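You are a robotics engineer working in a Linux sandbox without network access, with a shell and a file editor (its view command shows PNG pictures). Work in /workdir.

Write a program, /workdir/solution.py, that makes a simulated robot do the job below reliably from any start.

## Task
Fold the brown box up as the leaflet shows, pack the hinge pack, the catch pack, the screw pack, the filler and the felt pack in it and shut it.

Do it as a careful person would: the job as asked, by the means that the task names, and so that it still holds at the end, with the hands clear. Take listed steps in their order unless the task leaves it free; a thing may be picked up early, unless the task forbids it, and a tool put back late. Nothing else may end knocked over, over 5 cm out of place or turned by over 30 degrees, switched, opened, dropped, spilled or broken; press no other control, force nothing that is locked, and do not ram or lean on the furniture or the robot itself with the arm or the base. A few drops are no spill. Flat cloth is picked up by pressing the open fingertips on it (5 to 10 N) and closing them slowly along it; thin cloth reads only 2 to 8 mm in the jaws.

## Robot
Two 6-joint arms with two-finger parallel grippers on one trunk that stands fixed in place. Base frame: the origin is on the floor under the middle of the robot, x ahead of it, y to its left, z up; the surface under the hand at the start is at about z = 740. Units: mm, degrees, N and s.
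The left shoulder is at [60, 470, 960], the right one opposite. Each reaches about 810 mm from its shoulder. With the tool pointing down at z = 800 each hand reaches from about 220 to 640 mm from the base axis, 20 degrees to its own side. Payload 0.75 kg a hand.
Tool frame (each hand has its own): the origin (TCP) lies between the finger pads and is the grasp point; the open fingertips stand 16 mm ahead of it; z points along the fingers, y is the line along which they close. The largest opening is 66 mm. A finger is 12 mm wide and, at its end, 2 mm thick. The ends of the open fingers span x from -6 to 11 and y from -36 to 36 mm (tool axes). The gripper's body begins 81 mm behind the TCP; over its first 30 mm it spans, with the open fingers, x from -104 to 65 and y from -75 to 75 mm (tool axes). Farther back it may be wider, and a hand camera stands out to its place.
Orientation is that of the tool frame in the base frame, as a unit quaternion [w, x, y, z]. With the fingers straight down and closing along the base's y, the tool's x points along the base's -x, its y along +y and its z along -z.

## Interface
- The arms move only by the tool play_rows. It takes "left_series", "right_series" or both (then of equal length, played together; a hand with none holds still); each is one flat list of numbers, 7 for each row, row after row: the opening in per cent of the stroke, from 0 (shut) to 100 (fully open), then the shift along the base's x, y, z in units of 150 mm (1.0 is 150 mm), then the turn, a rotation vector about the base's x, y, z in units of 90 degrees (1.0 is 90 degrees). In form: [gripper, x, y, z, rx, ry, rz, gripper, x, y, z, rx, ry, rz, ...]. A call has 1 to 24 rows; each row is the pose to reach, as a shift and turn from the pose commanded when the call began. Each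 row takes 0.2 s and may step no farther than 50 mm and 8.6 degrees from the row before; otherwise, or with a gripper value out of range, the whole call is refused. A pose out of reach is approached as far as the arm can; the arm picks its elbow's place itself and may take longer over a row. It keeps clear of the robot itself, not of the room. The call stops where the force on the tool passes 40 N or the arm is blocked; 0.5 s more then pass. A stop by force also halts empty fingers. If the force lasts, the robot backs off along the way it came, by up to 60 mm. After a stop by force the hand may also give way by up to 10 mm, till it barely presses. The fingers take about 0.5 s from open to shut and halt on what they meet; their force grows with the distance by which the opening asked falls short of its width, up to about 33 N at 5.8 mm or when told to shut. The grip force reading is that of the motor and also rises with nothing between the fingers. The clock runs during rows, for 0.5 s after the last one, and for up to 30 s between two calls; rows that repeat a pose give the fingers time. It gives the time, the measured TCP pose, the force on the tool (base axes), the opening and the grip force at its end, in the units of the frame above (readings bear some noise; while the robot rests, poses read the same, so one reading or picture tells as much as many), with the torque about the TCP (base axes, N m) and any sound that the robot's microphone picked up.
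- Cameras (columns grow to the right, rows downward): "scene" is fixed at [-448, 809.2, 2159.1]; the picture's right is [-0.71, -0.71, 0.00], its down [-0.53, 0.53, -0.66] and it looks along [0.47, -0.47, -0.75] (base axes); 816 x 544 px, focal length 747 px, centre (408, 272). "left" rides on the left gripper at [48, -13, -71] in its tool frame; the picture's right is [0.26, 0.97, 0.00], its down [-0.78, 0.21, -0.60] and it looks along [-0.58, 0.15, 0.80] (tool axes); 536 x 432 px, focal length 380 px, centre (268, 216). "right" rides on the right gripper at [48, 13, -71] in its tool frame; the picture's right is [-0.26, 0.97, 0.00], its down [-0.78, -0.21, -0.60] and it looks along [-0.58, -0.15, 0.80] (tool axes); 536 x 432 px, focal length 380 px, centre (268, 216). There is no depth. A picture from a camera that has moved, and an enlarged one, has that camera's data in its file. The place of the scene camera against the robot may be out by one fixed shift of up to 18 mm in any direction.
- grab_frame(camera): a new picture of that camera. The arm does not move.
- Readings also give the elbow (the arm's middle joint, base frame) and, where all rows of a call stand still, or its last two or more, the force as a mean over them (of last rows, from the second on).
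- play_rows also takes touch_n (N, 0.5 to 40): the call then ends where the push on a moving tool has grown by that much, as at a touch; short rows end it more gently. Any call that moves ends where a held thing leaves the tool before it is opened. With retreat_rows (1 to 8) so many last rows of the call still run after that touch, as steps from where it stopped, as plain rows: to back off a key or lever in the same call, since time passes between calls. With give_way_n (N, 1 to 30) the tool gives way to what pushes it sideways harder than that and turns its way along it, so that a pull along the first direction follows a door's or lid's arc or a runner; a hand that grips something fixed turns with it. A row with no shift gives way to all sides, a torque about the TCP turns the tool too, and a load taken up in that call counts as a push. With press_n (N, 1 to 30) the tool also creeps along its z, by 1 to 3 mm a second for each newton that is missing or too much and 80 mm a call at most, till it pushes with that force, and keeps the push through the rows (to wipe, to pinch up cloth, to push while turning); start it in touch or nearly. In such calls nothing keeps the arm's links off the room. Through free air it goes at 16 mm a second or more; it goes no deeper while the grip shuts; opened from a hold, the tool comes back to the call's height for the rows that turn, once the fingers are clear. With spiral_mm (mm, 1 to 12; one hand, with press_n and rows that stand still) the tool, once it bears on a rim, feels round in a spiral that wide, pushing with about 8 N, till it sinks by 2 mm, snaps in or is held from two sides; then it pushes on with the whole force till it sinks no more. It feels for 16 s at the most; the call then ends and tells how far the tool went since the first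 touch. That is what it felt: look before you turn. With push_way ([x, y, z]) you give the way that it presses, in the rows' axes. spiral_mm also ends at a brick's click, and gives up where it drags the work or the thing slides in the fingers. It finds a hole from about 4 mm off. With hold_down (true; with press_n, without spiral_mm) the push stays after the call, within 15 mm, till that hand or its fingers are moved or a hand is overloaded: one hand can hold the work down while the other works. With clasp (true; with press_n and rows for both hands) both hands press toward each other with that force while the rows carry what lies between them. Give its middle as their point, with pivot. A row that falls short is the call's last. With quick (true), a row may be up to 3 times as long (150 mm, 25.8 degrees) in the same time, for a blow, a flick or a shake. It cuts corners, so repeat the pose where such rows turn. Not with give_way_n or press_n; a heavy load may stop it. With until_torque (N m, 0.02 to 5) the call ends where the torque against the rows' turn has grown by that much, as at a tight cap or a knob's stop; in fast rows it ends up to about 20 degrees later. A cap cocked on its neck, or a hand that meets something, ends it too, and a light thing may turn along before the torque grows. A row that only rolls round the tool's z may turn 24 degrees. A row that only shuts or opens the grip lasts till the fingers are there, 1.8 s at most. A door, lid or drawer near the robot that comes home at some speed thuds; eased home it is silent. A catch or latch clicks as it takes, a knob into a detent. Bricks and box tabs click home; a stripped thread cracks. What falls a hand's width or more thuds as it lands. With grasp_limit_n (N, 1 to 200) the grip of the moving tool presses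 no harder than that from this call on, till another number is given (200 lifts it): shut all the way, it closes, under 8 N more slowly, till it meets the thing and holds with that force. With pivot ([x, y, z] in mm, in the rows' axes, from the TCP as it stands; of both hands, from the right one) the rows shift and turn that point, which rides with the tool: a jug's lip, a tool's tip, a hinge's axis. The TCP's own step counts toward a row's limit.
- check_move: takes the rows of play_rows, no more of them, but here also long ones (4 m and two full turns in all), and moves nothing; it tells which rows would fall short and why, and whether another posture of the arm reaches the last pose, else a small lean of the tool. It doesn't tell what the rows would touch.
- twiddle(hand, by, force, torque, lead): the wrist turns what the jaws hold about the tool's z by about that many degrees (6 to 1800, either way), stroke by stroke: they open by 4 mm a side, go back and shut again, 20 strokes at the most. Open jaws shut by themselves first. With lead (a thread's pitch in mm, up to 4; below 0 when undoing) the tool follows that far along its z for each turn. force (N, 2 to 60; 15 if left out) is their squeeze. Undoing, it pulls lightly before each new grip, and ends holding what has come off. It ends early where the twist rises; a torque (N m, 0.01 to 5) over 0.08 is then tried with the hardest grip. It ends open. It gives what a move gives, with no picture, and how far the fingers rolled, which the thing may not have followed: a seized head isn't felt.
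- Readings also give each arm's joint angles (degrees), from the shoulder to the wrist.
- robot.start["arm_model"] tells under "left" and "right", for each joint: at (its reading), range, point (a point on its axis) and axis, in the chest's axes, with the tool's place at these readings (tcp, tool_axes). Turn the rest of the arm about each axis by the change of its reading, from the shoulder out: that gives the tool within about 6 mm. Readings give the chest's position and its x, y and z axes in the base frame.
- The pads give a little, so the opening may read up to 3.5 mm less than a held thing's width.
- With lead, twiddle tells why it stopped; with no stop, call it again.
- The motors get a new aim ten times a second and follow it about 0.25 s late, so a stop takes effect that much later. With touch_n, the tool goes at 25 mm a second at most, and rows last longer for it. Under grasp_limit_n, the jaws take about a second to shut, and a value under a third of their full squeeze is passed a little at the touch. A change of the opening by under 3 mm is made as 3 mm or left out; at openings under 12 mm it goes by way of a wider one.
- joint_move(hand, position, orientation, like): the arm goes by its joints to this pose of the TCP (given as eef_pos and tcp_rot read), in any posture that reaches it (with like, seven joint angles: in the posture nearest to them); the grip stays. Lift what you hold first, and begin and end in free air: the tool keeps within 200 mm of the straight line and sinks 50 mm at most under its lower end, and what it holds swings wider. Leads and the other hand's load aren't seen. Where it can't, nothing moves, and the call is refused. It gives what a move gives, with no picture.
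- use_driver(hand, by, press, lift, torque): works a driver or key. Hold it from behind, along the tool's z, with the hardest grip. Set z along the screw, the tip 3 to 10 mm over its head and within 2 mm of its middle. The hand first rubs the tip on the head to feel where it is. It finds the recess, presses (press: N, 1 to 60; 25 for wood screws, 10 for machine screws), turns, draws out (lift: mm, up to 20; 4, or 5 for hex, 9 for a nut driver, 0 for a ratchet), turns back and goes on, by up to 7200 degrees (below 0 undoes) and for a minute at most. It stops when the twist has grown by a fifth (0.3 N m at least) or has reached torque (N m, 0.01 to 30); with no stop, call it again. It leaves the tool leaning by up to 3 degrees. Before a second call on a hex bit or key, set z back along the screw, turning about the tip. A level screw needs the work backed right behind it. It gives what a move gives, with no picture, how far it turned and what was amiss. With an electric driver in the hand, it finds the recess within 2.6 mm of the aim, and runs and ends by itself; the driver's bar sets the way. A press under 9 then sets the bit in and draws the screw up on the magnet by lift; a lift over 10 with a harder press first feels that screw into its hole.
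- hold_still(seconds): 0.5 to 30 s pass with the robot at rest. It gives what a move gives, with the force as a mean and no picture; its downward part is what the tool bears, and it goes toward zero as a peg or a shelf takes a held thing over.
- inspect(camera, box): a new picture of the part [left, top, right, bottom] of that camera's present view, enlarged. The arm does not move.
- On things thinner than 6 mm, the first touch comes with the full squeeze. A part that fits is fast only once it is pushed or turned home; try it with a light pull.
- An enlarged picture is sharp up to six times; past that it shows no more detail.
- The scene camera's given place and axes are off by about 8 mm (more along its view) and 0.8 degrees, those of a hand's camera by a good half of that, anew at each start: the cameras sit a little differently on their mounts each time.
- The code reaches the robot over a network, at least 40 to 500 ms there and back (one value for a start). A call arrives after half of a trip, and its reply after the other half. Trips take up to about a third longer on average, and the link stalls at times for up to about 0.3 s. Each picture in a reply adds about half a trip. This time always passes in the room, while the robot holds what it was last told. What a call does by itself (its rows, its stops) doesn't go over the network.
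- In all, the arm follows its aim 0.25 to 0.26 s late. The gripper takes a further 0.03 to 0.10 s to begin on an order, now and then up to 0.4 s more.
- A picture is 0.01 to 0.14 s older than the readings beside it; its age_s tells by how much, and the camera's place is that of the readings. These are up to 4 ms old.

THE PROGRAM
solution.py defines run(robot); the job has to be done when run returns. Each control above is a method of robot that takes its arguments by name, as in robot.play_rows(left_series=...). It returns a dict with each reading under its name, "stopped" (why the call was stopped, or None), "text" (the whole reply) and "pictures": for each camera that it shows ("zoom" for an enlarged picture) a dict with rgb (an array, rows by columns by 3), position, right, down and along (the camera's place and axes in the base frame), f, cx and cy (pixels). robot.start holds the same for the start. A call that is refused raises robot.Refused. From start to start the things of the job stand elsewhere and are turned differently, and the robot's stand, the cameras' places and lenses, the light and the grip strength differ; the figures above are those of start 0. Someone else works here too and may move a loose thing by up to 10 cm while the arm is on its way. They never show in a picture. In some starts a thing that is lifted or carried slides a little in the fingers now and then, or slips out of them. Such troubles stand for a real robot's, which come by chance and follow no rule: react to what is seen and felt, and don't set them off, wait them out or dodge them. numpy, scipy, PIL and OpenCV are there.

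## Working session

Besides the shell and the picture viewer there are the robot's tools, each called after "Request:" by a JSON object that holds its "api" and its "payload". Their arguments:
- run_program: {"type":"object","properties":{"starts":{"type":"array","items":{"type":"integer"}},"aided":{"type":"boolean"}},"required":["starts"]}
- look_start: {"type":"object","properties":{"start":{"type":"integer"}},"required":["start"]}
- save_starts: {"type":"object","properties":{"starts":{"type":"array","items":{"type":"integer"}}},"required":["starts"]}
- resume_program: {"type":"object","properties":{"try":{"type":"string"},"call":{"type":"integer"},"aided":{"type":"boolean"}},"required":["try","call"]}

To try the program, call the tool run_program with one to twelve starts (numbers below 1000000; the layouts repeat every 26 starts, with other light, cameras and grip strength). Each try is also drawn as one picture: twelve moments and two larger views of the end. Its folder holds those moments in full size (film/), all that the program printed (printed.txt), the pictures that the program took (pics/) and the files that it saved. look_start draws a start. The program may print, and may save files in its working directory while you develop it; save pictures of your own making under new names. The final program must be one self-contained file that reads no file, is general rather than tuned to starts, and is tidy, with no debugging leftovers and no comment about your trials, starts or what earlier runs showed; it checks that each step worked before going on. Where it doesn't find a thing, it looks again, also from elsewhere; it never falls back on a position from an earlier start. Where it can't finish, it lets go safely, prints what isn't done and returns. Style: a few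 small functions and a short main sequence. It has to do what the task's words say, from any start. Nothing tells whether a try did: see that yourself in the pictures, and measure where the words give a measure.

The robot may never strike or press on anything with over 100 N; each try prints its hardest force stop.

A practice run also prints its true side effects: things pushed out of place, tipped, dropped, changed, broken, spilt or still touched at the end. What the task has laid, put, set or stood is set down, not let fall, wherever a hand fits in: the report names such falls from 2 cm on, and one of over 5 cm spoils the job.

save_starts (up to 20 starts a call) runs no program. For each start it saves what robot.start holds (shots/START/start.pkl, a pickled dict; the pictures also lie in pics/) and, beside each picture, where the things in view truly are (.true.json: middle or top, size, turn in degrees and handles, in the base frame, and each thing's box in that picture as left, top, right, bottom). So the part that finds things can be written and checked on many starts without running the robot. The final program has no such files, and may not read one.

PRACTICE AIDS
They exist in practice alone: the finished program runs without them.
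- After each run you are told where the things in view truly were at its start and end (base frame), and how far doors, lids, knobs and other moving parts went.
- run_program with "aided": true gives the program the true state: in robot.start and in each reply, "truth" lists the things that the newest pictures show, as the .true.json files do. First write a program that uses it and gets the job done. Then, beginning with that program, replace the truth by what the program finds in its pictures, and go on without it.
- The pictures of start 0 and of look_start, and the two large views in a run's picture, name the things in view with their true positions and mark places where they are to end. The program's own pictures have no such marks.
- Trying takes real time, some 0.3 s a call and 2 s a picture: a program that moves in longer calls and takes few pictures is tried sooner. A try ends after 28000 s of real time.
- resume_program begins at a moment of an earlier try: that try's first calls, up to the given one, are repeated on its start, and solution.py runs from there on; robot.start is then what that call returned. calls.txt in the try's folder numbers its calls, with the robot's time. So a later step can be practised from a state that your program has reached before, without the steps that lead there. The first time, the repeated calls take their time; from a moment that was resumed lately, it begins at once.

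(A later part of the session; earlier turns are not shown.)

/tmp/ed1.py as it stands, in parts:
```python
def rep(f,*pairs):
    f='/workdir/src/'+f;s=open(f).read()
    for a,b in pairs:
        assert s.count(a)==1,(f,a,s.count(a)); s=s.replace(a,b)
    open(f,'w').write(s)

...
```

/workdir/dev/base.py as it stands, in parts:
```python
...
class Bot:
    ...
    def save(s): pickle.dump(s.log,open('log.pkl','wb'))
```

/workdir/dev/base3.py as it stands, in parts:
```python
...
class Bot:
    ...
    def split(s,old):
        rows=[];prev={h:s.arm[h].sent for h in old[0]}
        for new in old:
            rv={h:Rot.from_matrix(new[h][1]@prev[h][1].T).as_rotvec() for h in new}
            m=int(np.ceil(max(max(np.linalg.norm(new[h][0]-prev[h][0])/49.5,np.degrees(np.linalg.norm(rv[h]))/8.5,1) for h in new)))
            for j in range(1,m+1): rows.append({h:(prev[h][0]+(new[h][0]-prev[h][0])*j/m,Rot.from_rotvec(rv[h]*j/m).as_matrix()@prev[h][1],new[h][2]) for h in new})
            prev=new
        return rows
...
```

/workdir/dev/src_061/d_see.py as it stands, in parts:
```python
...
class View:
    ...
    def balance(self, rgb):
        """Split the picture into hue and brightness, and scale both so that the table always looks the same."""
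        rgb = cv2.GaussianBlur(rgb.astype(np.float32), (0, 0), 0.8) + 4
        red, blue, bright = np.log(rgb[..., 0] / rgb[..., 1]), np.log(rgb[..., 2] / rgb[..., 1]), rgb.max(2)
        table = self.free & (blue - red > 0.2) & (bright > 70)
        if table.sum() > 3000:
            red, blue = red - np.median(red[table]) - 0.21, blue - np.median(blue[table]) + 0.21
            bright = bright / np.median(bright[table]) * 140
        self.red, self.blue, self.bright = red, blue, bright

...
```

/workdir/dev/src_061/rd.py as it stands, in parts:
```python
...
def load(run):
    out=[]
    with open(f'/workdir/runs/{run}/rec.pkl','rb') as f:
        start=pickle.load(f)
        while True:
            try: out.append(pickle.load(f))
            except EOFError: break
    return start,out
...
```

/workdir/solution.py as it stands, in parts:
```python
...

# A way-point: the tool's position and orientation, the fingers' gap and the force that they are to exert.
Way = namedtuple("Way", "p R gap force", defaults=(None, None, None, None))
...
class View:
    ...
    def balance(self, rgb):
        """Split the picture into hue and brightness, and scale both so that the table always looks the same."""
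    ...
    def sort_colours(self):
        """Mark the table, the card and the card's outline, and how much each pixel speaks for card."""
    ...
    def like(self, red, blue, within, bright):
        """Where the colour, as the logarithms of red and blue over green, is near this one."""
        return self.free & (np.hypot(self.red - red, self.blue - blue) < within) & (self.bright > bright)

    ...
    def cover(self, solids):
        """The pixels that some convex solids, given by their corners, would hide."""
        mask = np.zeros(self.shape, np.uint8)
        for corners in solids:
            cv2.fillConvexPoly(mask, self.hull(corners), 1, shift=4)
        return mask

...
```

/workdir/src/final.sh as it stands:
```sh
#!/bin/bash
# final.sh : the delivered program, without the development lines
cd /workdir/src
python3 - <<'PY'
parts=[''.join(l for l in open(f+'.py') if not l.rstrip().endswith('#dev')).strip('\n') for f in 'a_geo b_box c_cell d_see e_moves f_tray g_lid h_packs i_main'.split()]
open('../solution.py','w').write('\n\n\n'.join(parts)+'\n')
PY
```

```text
truly, parts that move: brown box front wall turns from 90 (shut) to 0 (open) degrees: -0 at the start, -0 to 90.5 on the way, 89.5 at the end; brown box wall top turns from 90 (shut) to 0 (open) degrees: -0 at the start, -0.3 to 98.3 on the way, 89.3 at the end; brown box inner wall turns from 90 (shut) to 0 (open) degrees: 0 at the start, 0 to 111.3 on the way, 91.2 at the end; brown box left side turns from 90 (shut) to 0 (open) degrees: 0 at the start, 0 to 145.2 on the way, 89.5 at the end; brown box left front ear turns from 90 (shut) to 0 (open) degrees: -0 at the start, -25 to 145 on the way, 89.6 at the end; brown box right side turns from 90 (shut) to 0 (open) degrees: 0 at the start, 0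 to 151.4 on the way, 89.7 at the end; brown box right back ear turns from 90 (shut) to 0 (open) degrees: 0 at the start, -46.9 to 148.8 on the way, 89.6 at the end; brown box right front ear turns from 90 (shut) to 0 (open) degrees: -0 at the start, -46.9 to 150.3 on the way, 89.6 at the end

start 193: the program ran to its end; ended at 204 s after 105 calls; force stops 0; side effects: none; picture: runs/063_start193/film.png
truly, at the start (base frame, mm): brown box middle [449.0, -15.0, 741.0], turned -163.0 degrees; hinge pack middle [421.0, 401.0, 750.0], turned -51.0 degrees; brown box inside top [450.0, -17.0, 743.0], turned -163.0 degrees; catch pack middle [377.0, -456.0, 750.0], turned -89.0 degrees; screw pack middle [326.0, 285.0, 750.0], turned -136.0 degrees; filler middle [724.0, -305.0, 750.0], turned -132.0 degrees; felt pack middle [313.0, -398.0, 749.0], turned -97.0 degrees; brown box right back ear middle [363.0, -174.0, 741.0], turned to 0.0 degrees (shut 90.0, open 0.0); brown box front wall middle [413.0, 108.0, 741.0], turned to -0.0 degrees (shut 90.0, open 0.0); brown box wall top middle [404.0, 136.0, 741.0], turned to -0.0 degrees (shut 90.0, open 0.0); brown box inner wall middle [396.0, 165.0, 741.0], turned to 0.0 degrees (shut 90.0, open 0.0); brown box right side middle [327.0, -52.0, 741.0], turned to 0.0 degrees (shut 90.0, open 0.0); brown box right lid wing middle [409.0, -293.0, 741.0], turned to 0.0 degrees (shut 90.0, open 0.0); brown box back wall middle [486.0, -138.0, 741.0], turned to -0.0 degrees (shut 90.0, open 0.0); brown box lid middle [521.0, -256.0, 741.0], turned to 0.0 degrees (shut 90.0, open 0.0); brown box left front ear middle [536.0, 144.0, 741.0], turned to -0.0 degrees (shut 90.0, open 0.0)
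truly, at the end (base frame, mm): brown box middle [449.0, -15.0, 741.0], turned -163.0 degrees; hinge pack middle [421.0, 401.0, 750.0], turned -51.0 degrees; brown box inside top [450.0, -17.0, 743.0], turned -163.0 degrees; catch pack middle [377.0, -456.0, 750.0], turned -89.0 degrees; screw pack middle [326.0, 285.0, 750.0], turned -136.0 degrees; filler middle [724.0, -305.0, 750.0], turned -132.0 degrees; felt pack middle [313.0, -398.0, 749.0], turned -97.0 degrees; brown box right lid wing middle [409.0, -293.0, 741.0], turned to 0.0 degrees (shut 90.0, open 0.0); brown box lid middle [521.0, -256.0, 741.0], turned to 0.0 degrees (shut 90.0, open 0.0); brown box lid flap middle [555.0, -369.0, 741.0], turned to 0.0 degrees (shut 90.0, open 0.0); brown box right back ear middle [363.0, -174.0, 741.0], turned to 0.0 degrees (shut 90.0, open 0.0); brown box inner wall middle [396.0, 165.0, 741.0], turned to 0.0 degrees (shut 90.0, open 0.0); brown box wall top middle [404.0, 136.0, 741.0], turned to -0.0 degrees (shut 90.0, open 0.0); brown box back wall middle [486.0, -138.0, 741.0], turned to -0.0 degrees (shut 90.0, open 0.0); brown box front wall middle [413.0, 108.0, 741.0], turned to -0.0 degrees (shut 90.0, open 0.0); brown box left front ear middle [536.0, 144.0, 741.0], turned to -0.0 degrees (shut 90.0, open 0.0)
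truly, parts that move: brown box right back ear turns from 90 (shut) to 0 (open) degrees: 0 at the start, 0 to 0 on the way, 0 at the end; brown box front wall turns from 90 (shut) to 0 (open) degrees: -0 at the start, -0 to -0 on the way, -0 at the end; brown box wall top turns from 90 (shut) to 0 (open) degrees: -0 at the start, -0 to -0 on the way, -0 at the end; brown box inner wall turns from 90 (shut) to 0 (open) degrees: 0 at the start, 0 to 0 on the way, 0 at the end; brown box right side turns from 90 (shut) to 0 (open) degrees: 0 at the start, 0 to 0 on the way, 0 at the end; brown box right lid wing turns from 90 (shut) to 0 (open) degrees: 0 at the start, 0 to 0 on the way, 0 at the end; brown box back wall turns from 90 (shut) to 0 (open) degrees: -0 at the start, -0 to -0 on the way, -0 at the end; brown box lid turns from 90 (shut) to 0 (open) degrees: 0 at the start, 0 to 0 on the way, 0 at the end
Stopped: not to be found: hinge pack, screw pack. Not done: make room, fold tray, fold lid, pack the box, shut the box

start 196: the program ran to its end; ended at 1466 s after 795 calls; force stops 0; side effects: none; picture: runs/063_start196/film.png
truly, at the start (base frame, mm): brown box middle [422.0, 117.0, 741.0], turned 158.0 degrees; hinge pack middle [359.0, 513.0, 750.0], turned -87.0 degrees; brown box inside top [422.0, 116.0, 743.0], turned 158.0 degrees; screw pack middle [617.0, 378.0, 750.0], turned 10.0 degrees; filler middle [639.0, -210.0, 750.0], turned -22.0 degrees; felt pack middle [714.0, -359.0, 749.0], turned -150.0 degrees; brown box right side middle [303.0, 164.0, 741.0], turned to 0.0 degrees (shut 90.0, open 0.0); brown box right front ear middle [350.0, 283.0, 741.0], turned to -0.0 degrees (shut 90.0, open 0.0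); brown box front wall middle [469.0, 237.0, 741.0], turned to -0.0 degrees (shut 90.0, open 0.0); brown box wall top middle [480.0, 264.0, 741.0], turned to -0.0 degrees (shut 90.0, open 0.0); brown box inner wall middle [491.0, 292.0, 741.0], turned to 0.0 degrees (shut 90.0, open 0.0); brown box right back ear middle [256.0, 46.0, 741.0], turned to 0.0 degrees (shut 90.0, open 0.0); brown box back wall middle [375.0, -2.0, 741.0], turned to -0.0 degrees (shut 90.0, open 0.0); wide door rail middle [383.0, -903.0, 755.0], turned -90.0 degrees; brown box left side middle [541.0, 70.0, 741.0], turned to 0.0 degrees (shut 90.0, open 0.0); brown box left front ear middle [588.0, 189.0, 741.0], turned to -0.0 degrees (shut 90.0, open 0.0)
truly, at the end (base frame, mm): brown box wall top middle [400.0, 100.0, 795.0], turned to 90.0 degrees (shut 90.0, open 0.0); brown box front wall middle [400.0, 103.0, 768.0], turned to 89.5 degrees (shut 90.0, open 0.0); brown box back wall middle [399.0, -101.0, 768.0], turned to 87.8 degrees (shut 90.0, open 0.0); brown box inner wall middle [400.0, 97.0, 768.0], turned to 90.5 degrees (shut 90.0, open 0.0); brown box lid middle [400.0, -6.0, 791.0], turned to 94.2 degrees (shut 90.0, open 0.0); brown box right lid wing middle [305.0, -2.0, 770.0], turned to 96.3 degrees (shut 90.0, open 0.0); brown box left side middle [501.0, 1.0, 768.0], turned to 89.6 degrees (shut 90.0, open 0.0); brown box right side middle [298.0, 2.0, 768.0], turned to 89.6 degrees (shut 90.0, open 0.0)
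truly, parts that move: brown box right side turns from 90 (shut) to 0 (open) degrees: 0 at the start, 0 to 152.1 on the way, 89.6 at the end; brown box right front ear turns from 90 (shut) to 0 (open) degrees: -0 at the start, -49.2 to 142.5 on the way, 89.6 at the end; brown box front wall turns from 90 (shut) to 0 (open) degrees: -0 at the start, -0.1 to 90.5 on the way, 89.5 at the end; brown box wall top turns from 90 (shut) to 0 (open) degrees: -0 at the start, -0.3 to 98.2 on the way, 90 at the end; brown box inner wall turns from 90 (shut) to 0 (open) degrees: 0 at the start, 0 to 110.8 on the way, 90.5 at the end; brown box right back ear turns from 90 (shut) to 0 (open) degrees: 0 at the start, -49.1 to 142.2 on the way, 89.5 at the end; brown box back wall turns from 90 (shut) to 0 (open) degrees: -0 at the start, -0.8 to 90.5 on the way, 87.8 at the end; brown box left side turns from 90 (shut) to 0 (open) degrees: 0 at the start, 0 to 146.6 on the way, 89.6 at the end
While trying to move the catch pack aside: stopped in row 4 (right hand): the held thing left the tool; the commanded pose is now the measured one
While trying to pack the filler: stopped in row 5 (right hand): the held thing left the tool; the commanded pose is now the measured one
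```

```bash
cd /workdir; cd runs/063_start193; ls pics | grep png | tr '\n' ' '; python3 - <<'EOF'
import glob
from PIL import Image
L=sorted(glob.glob('pics/*_left.png'),key=lambda f:int(f[5:8]))
R=sorted(glob.glob('pics/*_right.png'),key=lambda f:int(f[5:8]))
W=Image.new('RGB',(4*322,2*260))
for k,f in enumerate(L[-7:]+R[-1:]): W.paste(Image.open(f).resize((322,260)),(k%4*322,k//4*260))
W.save('/workdir/dev/s193.png')
EOF
sed -n 1,92p /workdir/src/lib.py | grep -E "^def |\"\"\""
```

```text
000_left.png 000_right.png 000_scene.png 006_left.png 010_left.png 014_left.png 018_left.png 022_left.png 026_left.png 030_left.png 034_left.png 038_left.png 042_left.png 047_right.png 051_right.png 055_right.png 059_right.png 063_right.png 067_right.png 071_right.png 075_right.png 078_right.png 082_right.png 087_left.png 089_right.png 093_left.png 095_right.png 098_left.png 101_right.png 104_left.png 107_right.png 110_left.png 112_right.png 116_left.png 118_right.png 121_left.png 124_right.png """loads the sources for offline work"""
def pics(run):
def views(cell,P): return [View(cell.arms[h],r,p) for h,r,p,t in P]
def sheet(ims,cols,scale=1,path='/tmp/a.png'):
def cal48(n):
def rep(f,*pairs):
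def looks(run):
    """replays a run offline up to its end and gives, for each fit_box call, (call, cell before, views, truth, result)"""
def cached(run):
def revive(L):
def overlay(cell,v,rgb,masks=False):
def rawviews(run):
```

View /workdir/dev/s193.png

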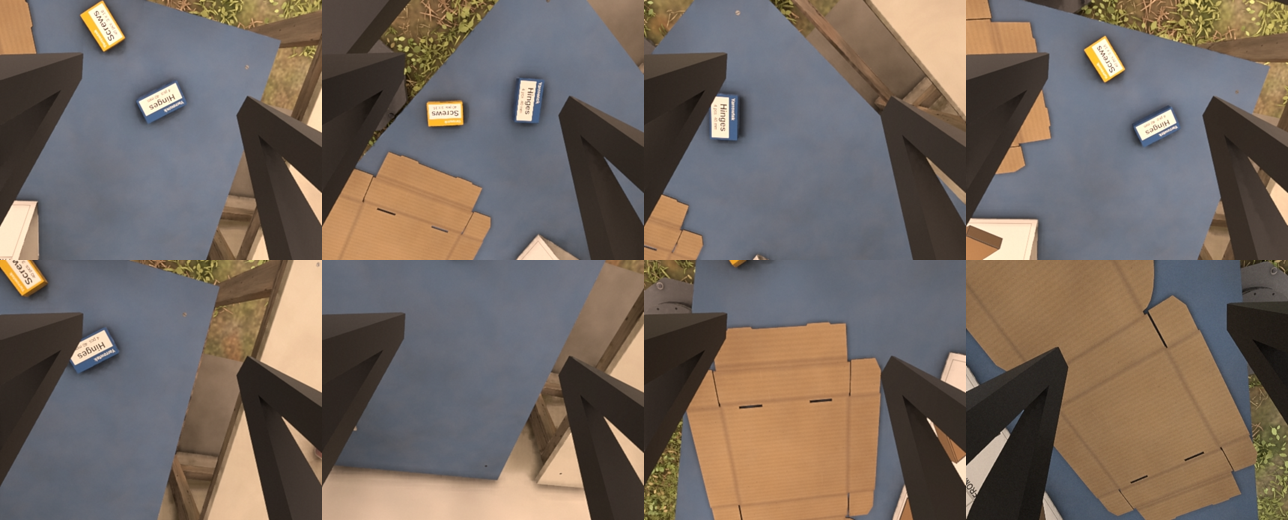

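```bash
cd /workdir/src; cat > col.py <<'EOF'
import sys,glob,numpy as np,cv2
from PIL import Image
g={};exec(open('/workdir/solution.py').read(),g)
def bare(f):
    v=g['View'].__new__(g['View']);rgb=np.array(Image.open(f).convert('RGB'));v.free=np.ones(rgb.shape[:2],bool);v.balance(rgb);v.sort_colours();return v,rgb
if __name__=='__main__':
    np.set_printoptions(suppress=True,precision=2)
    v,rgb=bare('/workdir/runs/063_start193/pics/093_left.png')
    for n,(x,y) in dict(screw_label=(185,192),screw_own=(205,174),hinge_label=(330,140),hinge_own=(361,190),table=(270,250),table2=(300,330),card=(150,370),leaflet=(365,415)).items():
        s=np.s_[y-1:y+2,x-1:x+2];print(n,rgb[s].mean((0,1)).round(),np.array([v.red[s].mean(),v.blue[s].mean(),v.bright[s].mean()]))
    ims=[rgb]+[np.dstack([m]*3).astype(np.uint8)*255 for m in (v.like(*g['WHITE'],60),v.card)]
    Image.fromarray(np.hstack([i[100:330,100:430] for i in ims])).save('/workdir/dev/a.png')
EOF
python3 col.py
```

```text
screw_label [234. 218. 195.] [  0.07  -0.11 239.88]
screw_own [255. 243. 203.] [  0.06  -0.19 258.45]
hinge_label [208. 196. 185.] [  0.05  -0.04 205.2 ]
hinge_own [ 72.  90. 119.] [ -0.21   0.26 121.73]
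table [105. 112. 126.] [ -0.06   0.12 130.11]
table2 [106. 112. 124.] [ -0.05   0.1  128.22]
card [193. 142.  95.] [  0.3   -0.39 196.55]
leaflet [255. 226. 195.] [  0.12  -0.14 258.6 ]
```

View /workdir/dev/a.png

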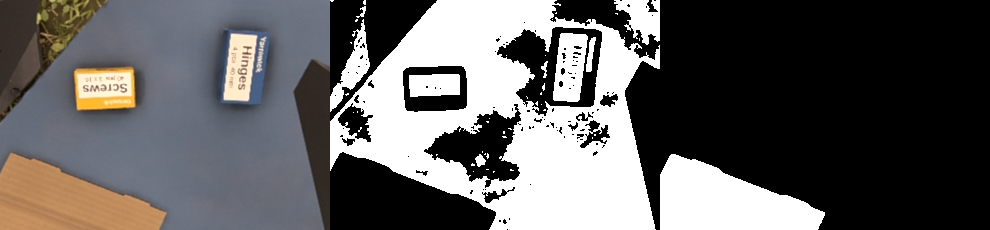

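```bash
cd /workdir/src; cat > ds.py <<'EOF'
"""Pack pictures of earlier runs as stand-alone views (uncalibrated camera place), for offline tests."""
import sys,glob,json,pickle,numpy as np,cv2
from PIL import Image
from multiprocessing import Pool
def source(path='/workdir/solution.py'):
    g={};exec(open(path).read(),g);return g
MOUNT={'left':([48,-13,-71],[[.26,.97,0],[-.78,.21,-.6],[-.58,.15,.8]]),'right':([48,13,-71],[[-.26,.97,0],[-.78,-.21,-.6],[-.58,-.15,.8]])}
def view(g,f,edit=None):
    j=json.load(open(f[:-4]+'.json'));rgb=np.array(Image.open(f).convert('RGB'));v=g['View'].__new__(g['View']);h=f[:-4].split('_')[-1]
    if edit: rgb=edit(rgb)
    v.f,v.middle,v.shape=j['f'],np.array([j['cx'],j['cy']])-.5,rgb.shape[:2]
    v.eye,v.axes=np.array(MOUNT[h][0],float),np.transpose(MOUNT[h][1])
    v.free=v.cover([g['FINGER']*(1,s,1) for s in(1,-1)])==0;v.free[[0,-1]]=v.free[:,[0,-1]]=False
    v.eye,v.axes=np.array(j['position']),np.transpose([j[a] for a in('right','down','along')])
    v.balance(rgb);v.sort_colours();v.rgb=rgb;return v
def files():
    """scan and hover pictures: not the tour, not the box lookouts"""
    out=[]
    for d in sorted(glob.glob('/workdir/runs/0[56][0-9]_start*')):
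        if d.split('/')[-1][:3] not in('055','058','060','061','062','063'): continue
        F=sorted(glob.glob(d+'/pics/*_left.png')+glob.glob(d+'/pics/*_right.png'),key=lambda f:int(f.split('/')[-1].split('_')[0]))
        for f in F[22:]:
            j=json.load(open(f[:-4]+'.json'))
            if abs(j['along'][1])<.42 or j['position'][2]<1030 or abs(j['position'][1])>420: out.append(f)
    return out
EOF
cat > ds1.py <<'EOF'
from ds import *
g=source('/workdir/dev/solution_062.py')
def one(f):
    v=view(g,f);out=[]
    for n in g['PACKS']:
        fit,pose=g['fit_pack'](v,n)
        if fit>0.5:
            ins=(v.cover([g['pack_solid'](n,*pose)])>0)&v.free;ring=g['grow'](ins,30)&~g['grow'](ins,8)&v.free&~g['grow'](v.card,3)&(v.bright>60)
            lab=ins&v.like(*g['WHITE'],60);lab&=v.bright>=np.percentile(v.bright[lab],40);d=v.blue-v.red
            if ring.sum()>200: out.append((f,n,fit,pose,np.median(d[lab]),np.median(v.bright[lab]),np.median(d[ring]),np.median(v.bright[ring])))
    return out
if __name__=='__main__':
    F=files();print(len(F))
    with Pool(2) as p: R=sum(p.map(one,F,8),[])
    pickle.dump(R,open('/workdir/dev/ds1.pkl','wb'))
    A=np.array([r[4:] for r in R if r[2]>.81]);np.set_printoptions(suppress=True,precision=2);print(len(A))
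    print(np.percentile(A,[0,1,5,50,95,99,100],axis=0).T)
EOF
export OMP_NUM_THREADS=1; time python3 ds1.py
```

```text
963
1258
[[ -0.12  -0.1   -0.09  -0.05   0.03   0.07   0.13]
 [199.97 212.71 223.39 254.44 287.27 301.81 327.14]
 [  0.02   0.38   0.39   0.41   0.43   0.44   0.45]
 [108.74 114.62 121.16 131.37 141.65 145.32 195.92]]
real	5m35.922s
user	10m52.025s
sys	0m6.151s
```

```bash
cd /workdir/src; cat > ds2.py <<'EOF'
from ds import *
def med(f):
    rgb=cv2.GaussianBlur(np.array(Image.open(f).convert('RGB')).astype(np.float32),(0,0),.8)[::2,::2]+4
    r,b,br=np.log(rgb[...,0]/rgb[...,1]),np.log(rgb[...,2]/rgb[...,1]),rgb.max(2);t=(b-r>.2)&(br>70)
    return (np.median(r[t]),np.median(b[t]),np.median(br[t])) if t.sum()>750 else (np.nan,)*3
def one(a):
    d,h=a;F=sorted(glob.glob(f'{d}/pics/*_{h}.png'));M=np.array([med(f) for f in F]);m=np.nanmedian(M,0);e=np.hypot(*(M-m)[:,:2].T)
    return d.split('/')[-1],h,*m,np.nanpercentile(e,90),np.nanmax(e),np.nanmin(M[:,2]),np.nanmax(M[:,2]),np.isnan(e).sum()
if __name__=='__main__':
    with Pool(2) as p: R=p.map(one,[(d,h) for d in sorted(glob.glob('/workdir/runs/06[123]_start*')) for h in('left','right')])
    A=np.array([r[2:] for r in R]);np.set_printoptions(suppress=True,precision=2)
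    print(np.percentile(A,[0,10,50,90,100],axis=0).T)
    for r in sorted(R,key=lambda r:-r[6])[:6]: print(r[:2],np.array(r[2:]))
    W=Image.new('RGB',(816+400,330));W.paste(Image.open('/workdir/runs/063_start193/pics/000_scene.png').crop((0,60,600,390)),(0,0));W.paste(Image.open('/workdir/runs/061_start115/pics/000_scene.png').crop((0,60,600,390)),(608,0));W.save('/workdir/dev/a.png')
EOF
export OMP_NUM_THREADS=1; time python3 ds2.py
```

```text
[[ -0.24  -0.23  -0.19  -0.15  -0.12]
 [  0.11   0.15   0.2    0.24   0.27]
 [ 98.46 111.68 120.55 141.53 162.27]
 [  0.     0.     0.01   0.01   0.06]
 [  0.01   0.01   0.01   0.02   0.07]
 [ 82.15  90.78 100.45 118.64 134.05]
 [112.13 131.41 144.59 164.98 195.35]
 [  0.     0.     0.     0.    15.  ]]
('063_start193', 'left') [ -0.19   0.26 120.19   0.06   0.07  95.43 149.64  15.  ]
('063_start176', 'right') [ -0.14   0.15 113.62   0.01   0.02  96.16 135.54   0.  ]
('061_start108', 'right') [ -0.18   0.17 134.01   0.01   0.02 112.1  158.98   0.  ]
('063_start177', 'left') [ -0.22   0.22 162.27   0.01   0.02 131.7  195.35   0.  ]
('061_start121', 'left') [ -0.22   0.17 141.68   0.01   0.02 118.51 168.71   0.  ]
('061_start120', 'left') [ -0.19   0.24 143.62   0.01   0.02 121.9  167.94   0.  ]
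real	0m47.391s
user	1m12.526s
sys	0m18.119s
```

View /workdir/dev/a.png

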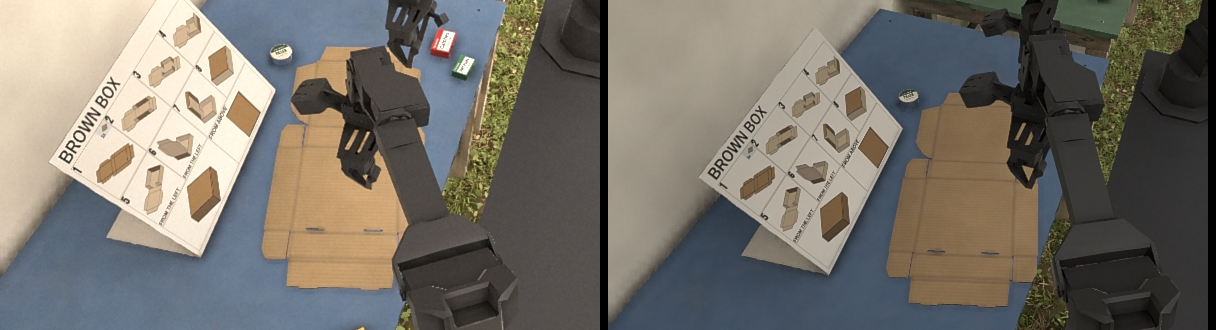

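```bash
cd /workdir/src; python3 - <<'EOF'
import numpy as np
from PIL import Image
for f,box in (('116_left',(150,100,350,300)),('087_left',(200,250,380,400)),('104_left',(200,250,380,400)),('124_right',(470,50,520,110))):
    m=np.median(np.array(Image.open(f'/workdir/runs/063_start193/pics/{f}.png').convert('RGB').crop(box)).reshape(-1,3),0)+4;print(f,m-4,'blue less red',np.log(m[2]/m[0]).round(2))
EOF
python3 - <<'EOF'
exec(open('/tmp/ed1.py').read().split("rep('a_geo.py'")[0])
rep('d_see.py',
('''        table = self.free & (blue - red > 0.2) & (bright > 70)
''','''        blueness = np.clip(blue - red, 0, 0.7) * (self.free & (bright > 55))
        usual = np.bincount(np.uint8(20 * blueness).ravel(), blueness.ravel()).argmax() / 20
        table = blueness > max(usual / 2, 0.05)
'''))
EOF
./final.sh
cat > ds3.py <<'EOF'
from ds import *
import random
old,new=source('/workdir/dev/solution_062.py'),source()
def one(f):
    a,b=view(old,f),view(new,f);return f,abs(a.red-b.red).mean(),abs(a.blue-b.blue).mean(),abs(np.log(a.bright/b.bright)).mean()
if __name__=='__main__':
    F=[f for r in('058','061','062','063') for f in glob.glob(f'/workdir/runs/{r}_start*/pics/*t.png') if 'start193' not in f and '/000_' not in f]
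    with Pool(2) as p: R=p.map(one,F,16)
    A=np.array([r[1:] for r in R]);np.set_printoptions(suppress=True,precision=3);print(len(F),np.percentile(A,[50,99,99.9,100],axis=0).T)
    for r in sorted(R,key=lambda r:-r[1]-r[2]-r[3])[:6]: print(r[0][14:],np.array(r[1:]))
    for f in sorted(glob.glob('/workdir/runs/063_start193/pics/*_left.png'))[11:]:
        v=view(new,f);print(f[-12:],{n[:5]:round(float(new['fit_pack'](v,n)[0]),2) for n in new['PACKS']})
EOF
export OMP_NUM_THREADS=1; time python3 ds3.py
```

```text
116_left [101. 105. 115.] blue less red 0.13
087_left [118. 123. 135.] blue less red 0.13
104_left [118. 123. 136.] blue less red 0.14
124_right [53. 49. 40.] blue less red -0.26
4297 [[0.    0.002 0.004 0.007]
 [0.    0.002 0.003 0.006]
 [0.001 0.008 0.016 0.031]]
061_start121/pics/720_right.png [0.007 0.005 0.031]
061_start121/pics/781_right.png [0.006 0.006 0.023]
058_start40/pics/034_left.png [0.002 0.001 0.026]
061_start121/pics/130_right.png [0.004 0.002 0.016]
058_start60/pics/681_right.png [0.003 0.002 0.016]
058_start60/pics/678_right.png [0.004 0.002 0.014]
087_left.png {'hinge': 0.79, 'catch': 0.0, 'screw': 0.85, 'fille': 0.0, 'felt ': 0.0}
093_left.png {'hinge': 0.8, 'catch': 0.0, 'screw': 0.84, 'fille': 0.0, 'felt ': 0.0}
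098_left.png {'hinge': 0.0, 'catch': 0.0, 'screw': 0.0, 'fille': 0.0, 'felt ': 0.0}
104_left.png {'hinge': 0.78, 'catch': 0.0, 'screw': 0.83, 'fille': 0.0, 'felt ': 0.0}
110_left.png {'hinge': 0.5, 'catch': 0.0, 'screw': 0.71, 'fille': 0.0, 'felt ': 0.0}
116_left.png {'hinge': 0.0, 'catch': 0.0, 'screw': 0.0, 'fille': 0.0, 'felt ': 0.0}
121_left.png {'hinge': 0.0, 'catch': 0.0, 'screw': 0.0, 'fille': 0.0, 'felt ': 0.0}
real	5m27.379s
user	9m58.312s
sys	0m39.590s
```

```bash
cd /workdir/src; cat > ds4.py <<'EOF'
from ds import *
g=source();R=pickle.load(open('/workdir/dev/ds1.pkl','rb'));np.set_printoptions(suppress=True,precision=2)
best={}
for f,n,fit,*_ in R:
    k=(f.split('/')[3],n);best[k]=max(best.get(k,0),fit)
for n in g['PACKS']: print(n,'all',np.percentile([r[2] for r in R if r[1]==n and r[2]>.7],[5,25,50,95]),'best per start',np.percentile([v for k,v in best.items() if k[1]==n],[0,5,50]))
rows=[]
for f in('/workdir/runs/063_start193/pics/093_left.png',sorted(glob.glob('/workdir/runs/061_start115/pics/*_left.png'))[11]):
    v=view(g,f);ims=[]
    for n in('hinge pack','screw pack'):
        fit,pose=g['fit_pack'](v,n);ins=v.cover([g['pack_solid'](n,*pose)]);ys,xs=np.nonzero(ins);y,x=int(ys.mean()),int(xs.mean());s=np.s_[max(y-55,0):max(y-55,0)+110,x-55:x+55]
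        own,white=v.like(*g['PACKS'][n].colour,35),v.like(*g['WHITE'],60);m=np.dstack([own,white,v.table]).astype(np.uint8)*255
        cv2.drawContours(m,cv2.findContours(ins,cv2.RETR_EXTERNAL,cv2.CHAIN_APPROX_NONE)[0],-1,(255,255,255),1);ims+=[v.rgb[s],m[s]]
        k=(ins>0)&(v.bright>35)&(np.abs(v.blue-v.red)>.55);print(n,round(fit,2),np.median(v.red[k]).round(2),np.median(v.blue[k]).round(2),'label',np.median(v.red[(ins>0)&(v.bright>190)&~k]).round(2),np.median(v.blue[(ins>0)&(v.bright>190)&~k]).round(2))
    rows.append(np.hstack(ims))
Image.fromarray(np.vstack(rows)).resize((1100,550),0).save('/workdir/dev/a.png')
EOF
python3 ds4.py
```

```text
hinge pack all [0.79 0.87 0.91 0.96] best per start [0.88 0.9  0.94]
catch pack all [0.79 0.87 0.91 0.97] best per start [0.87 0.88 0.95]
screw pack all [0.78 0.88 0.92 0.97] best per start [0.73 0.88 0.96]
filler all [0.72 0.75 0.92 0.98] best per start [0.9  0.93 0.98]
felt pack all [0.73 0.87 0.94 0.98] best per start [0.92 0.93 0.97]
hinge pack 0.8 -0.34 0.36 label -0.08 -0.03
screw pack 0.84 0.13 -0.73 label -0.09 -0.02
hinge pack 0.95 -0.38 0.37 label 0.01 -0.05
screw pack 0.86 0.18 -0.84 label 0.0 -0.05
```

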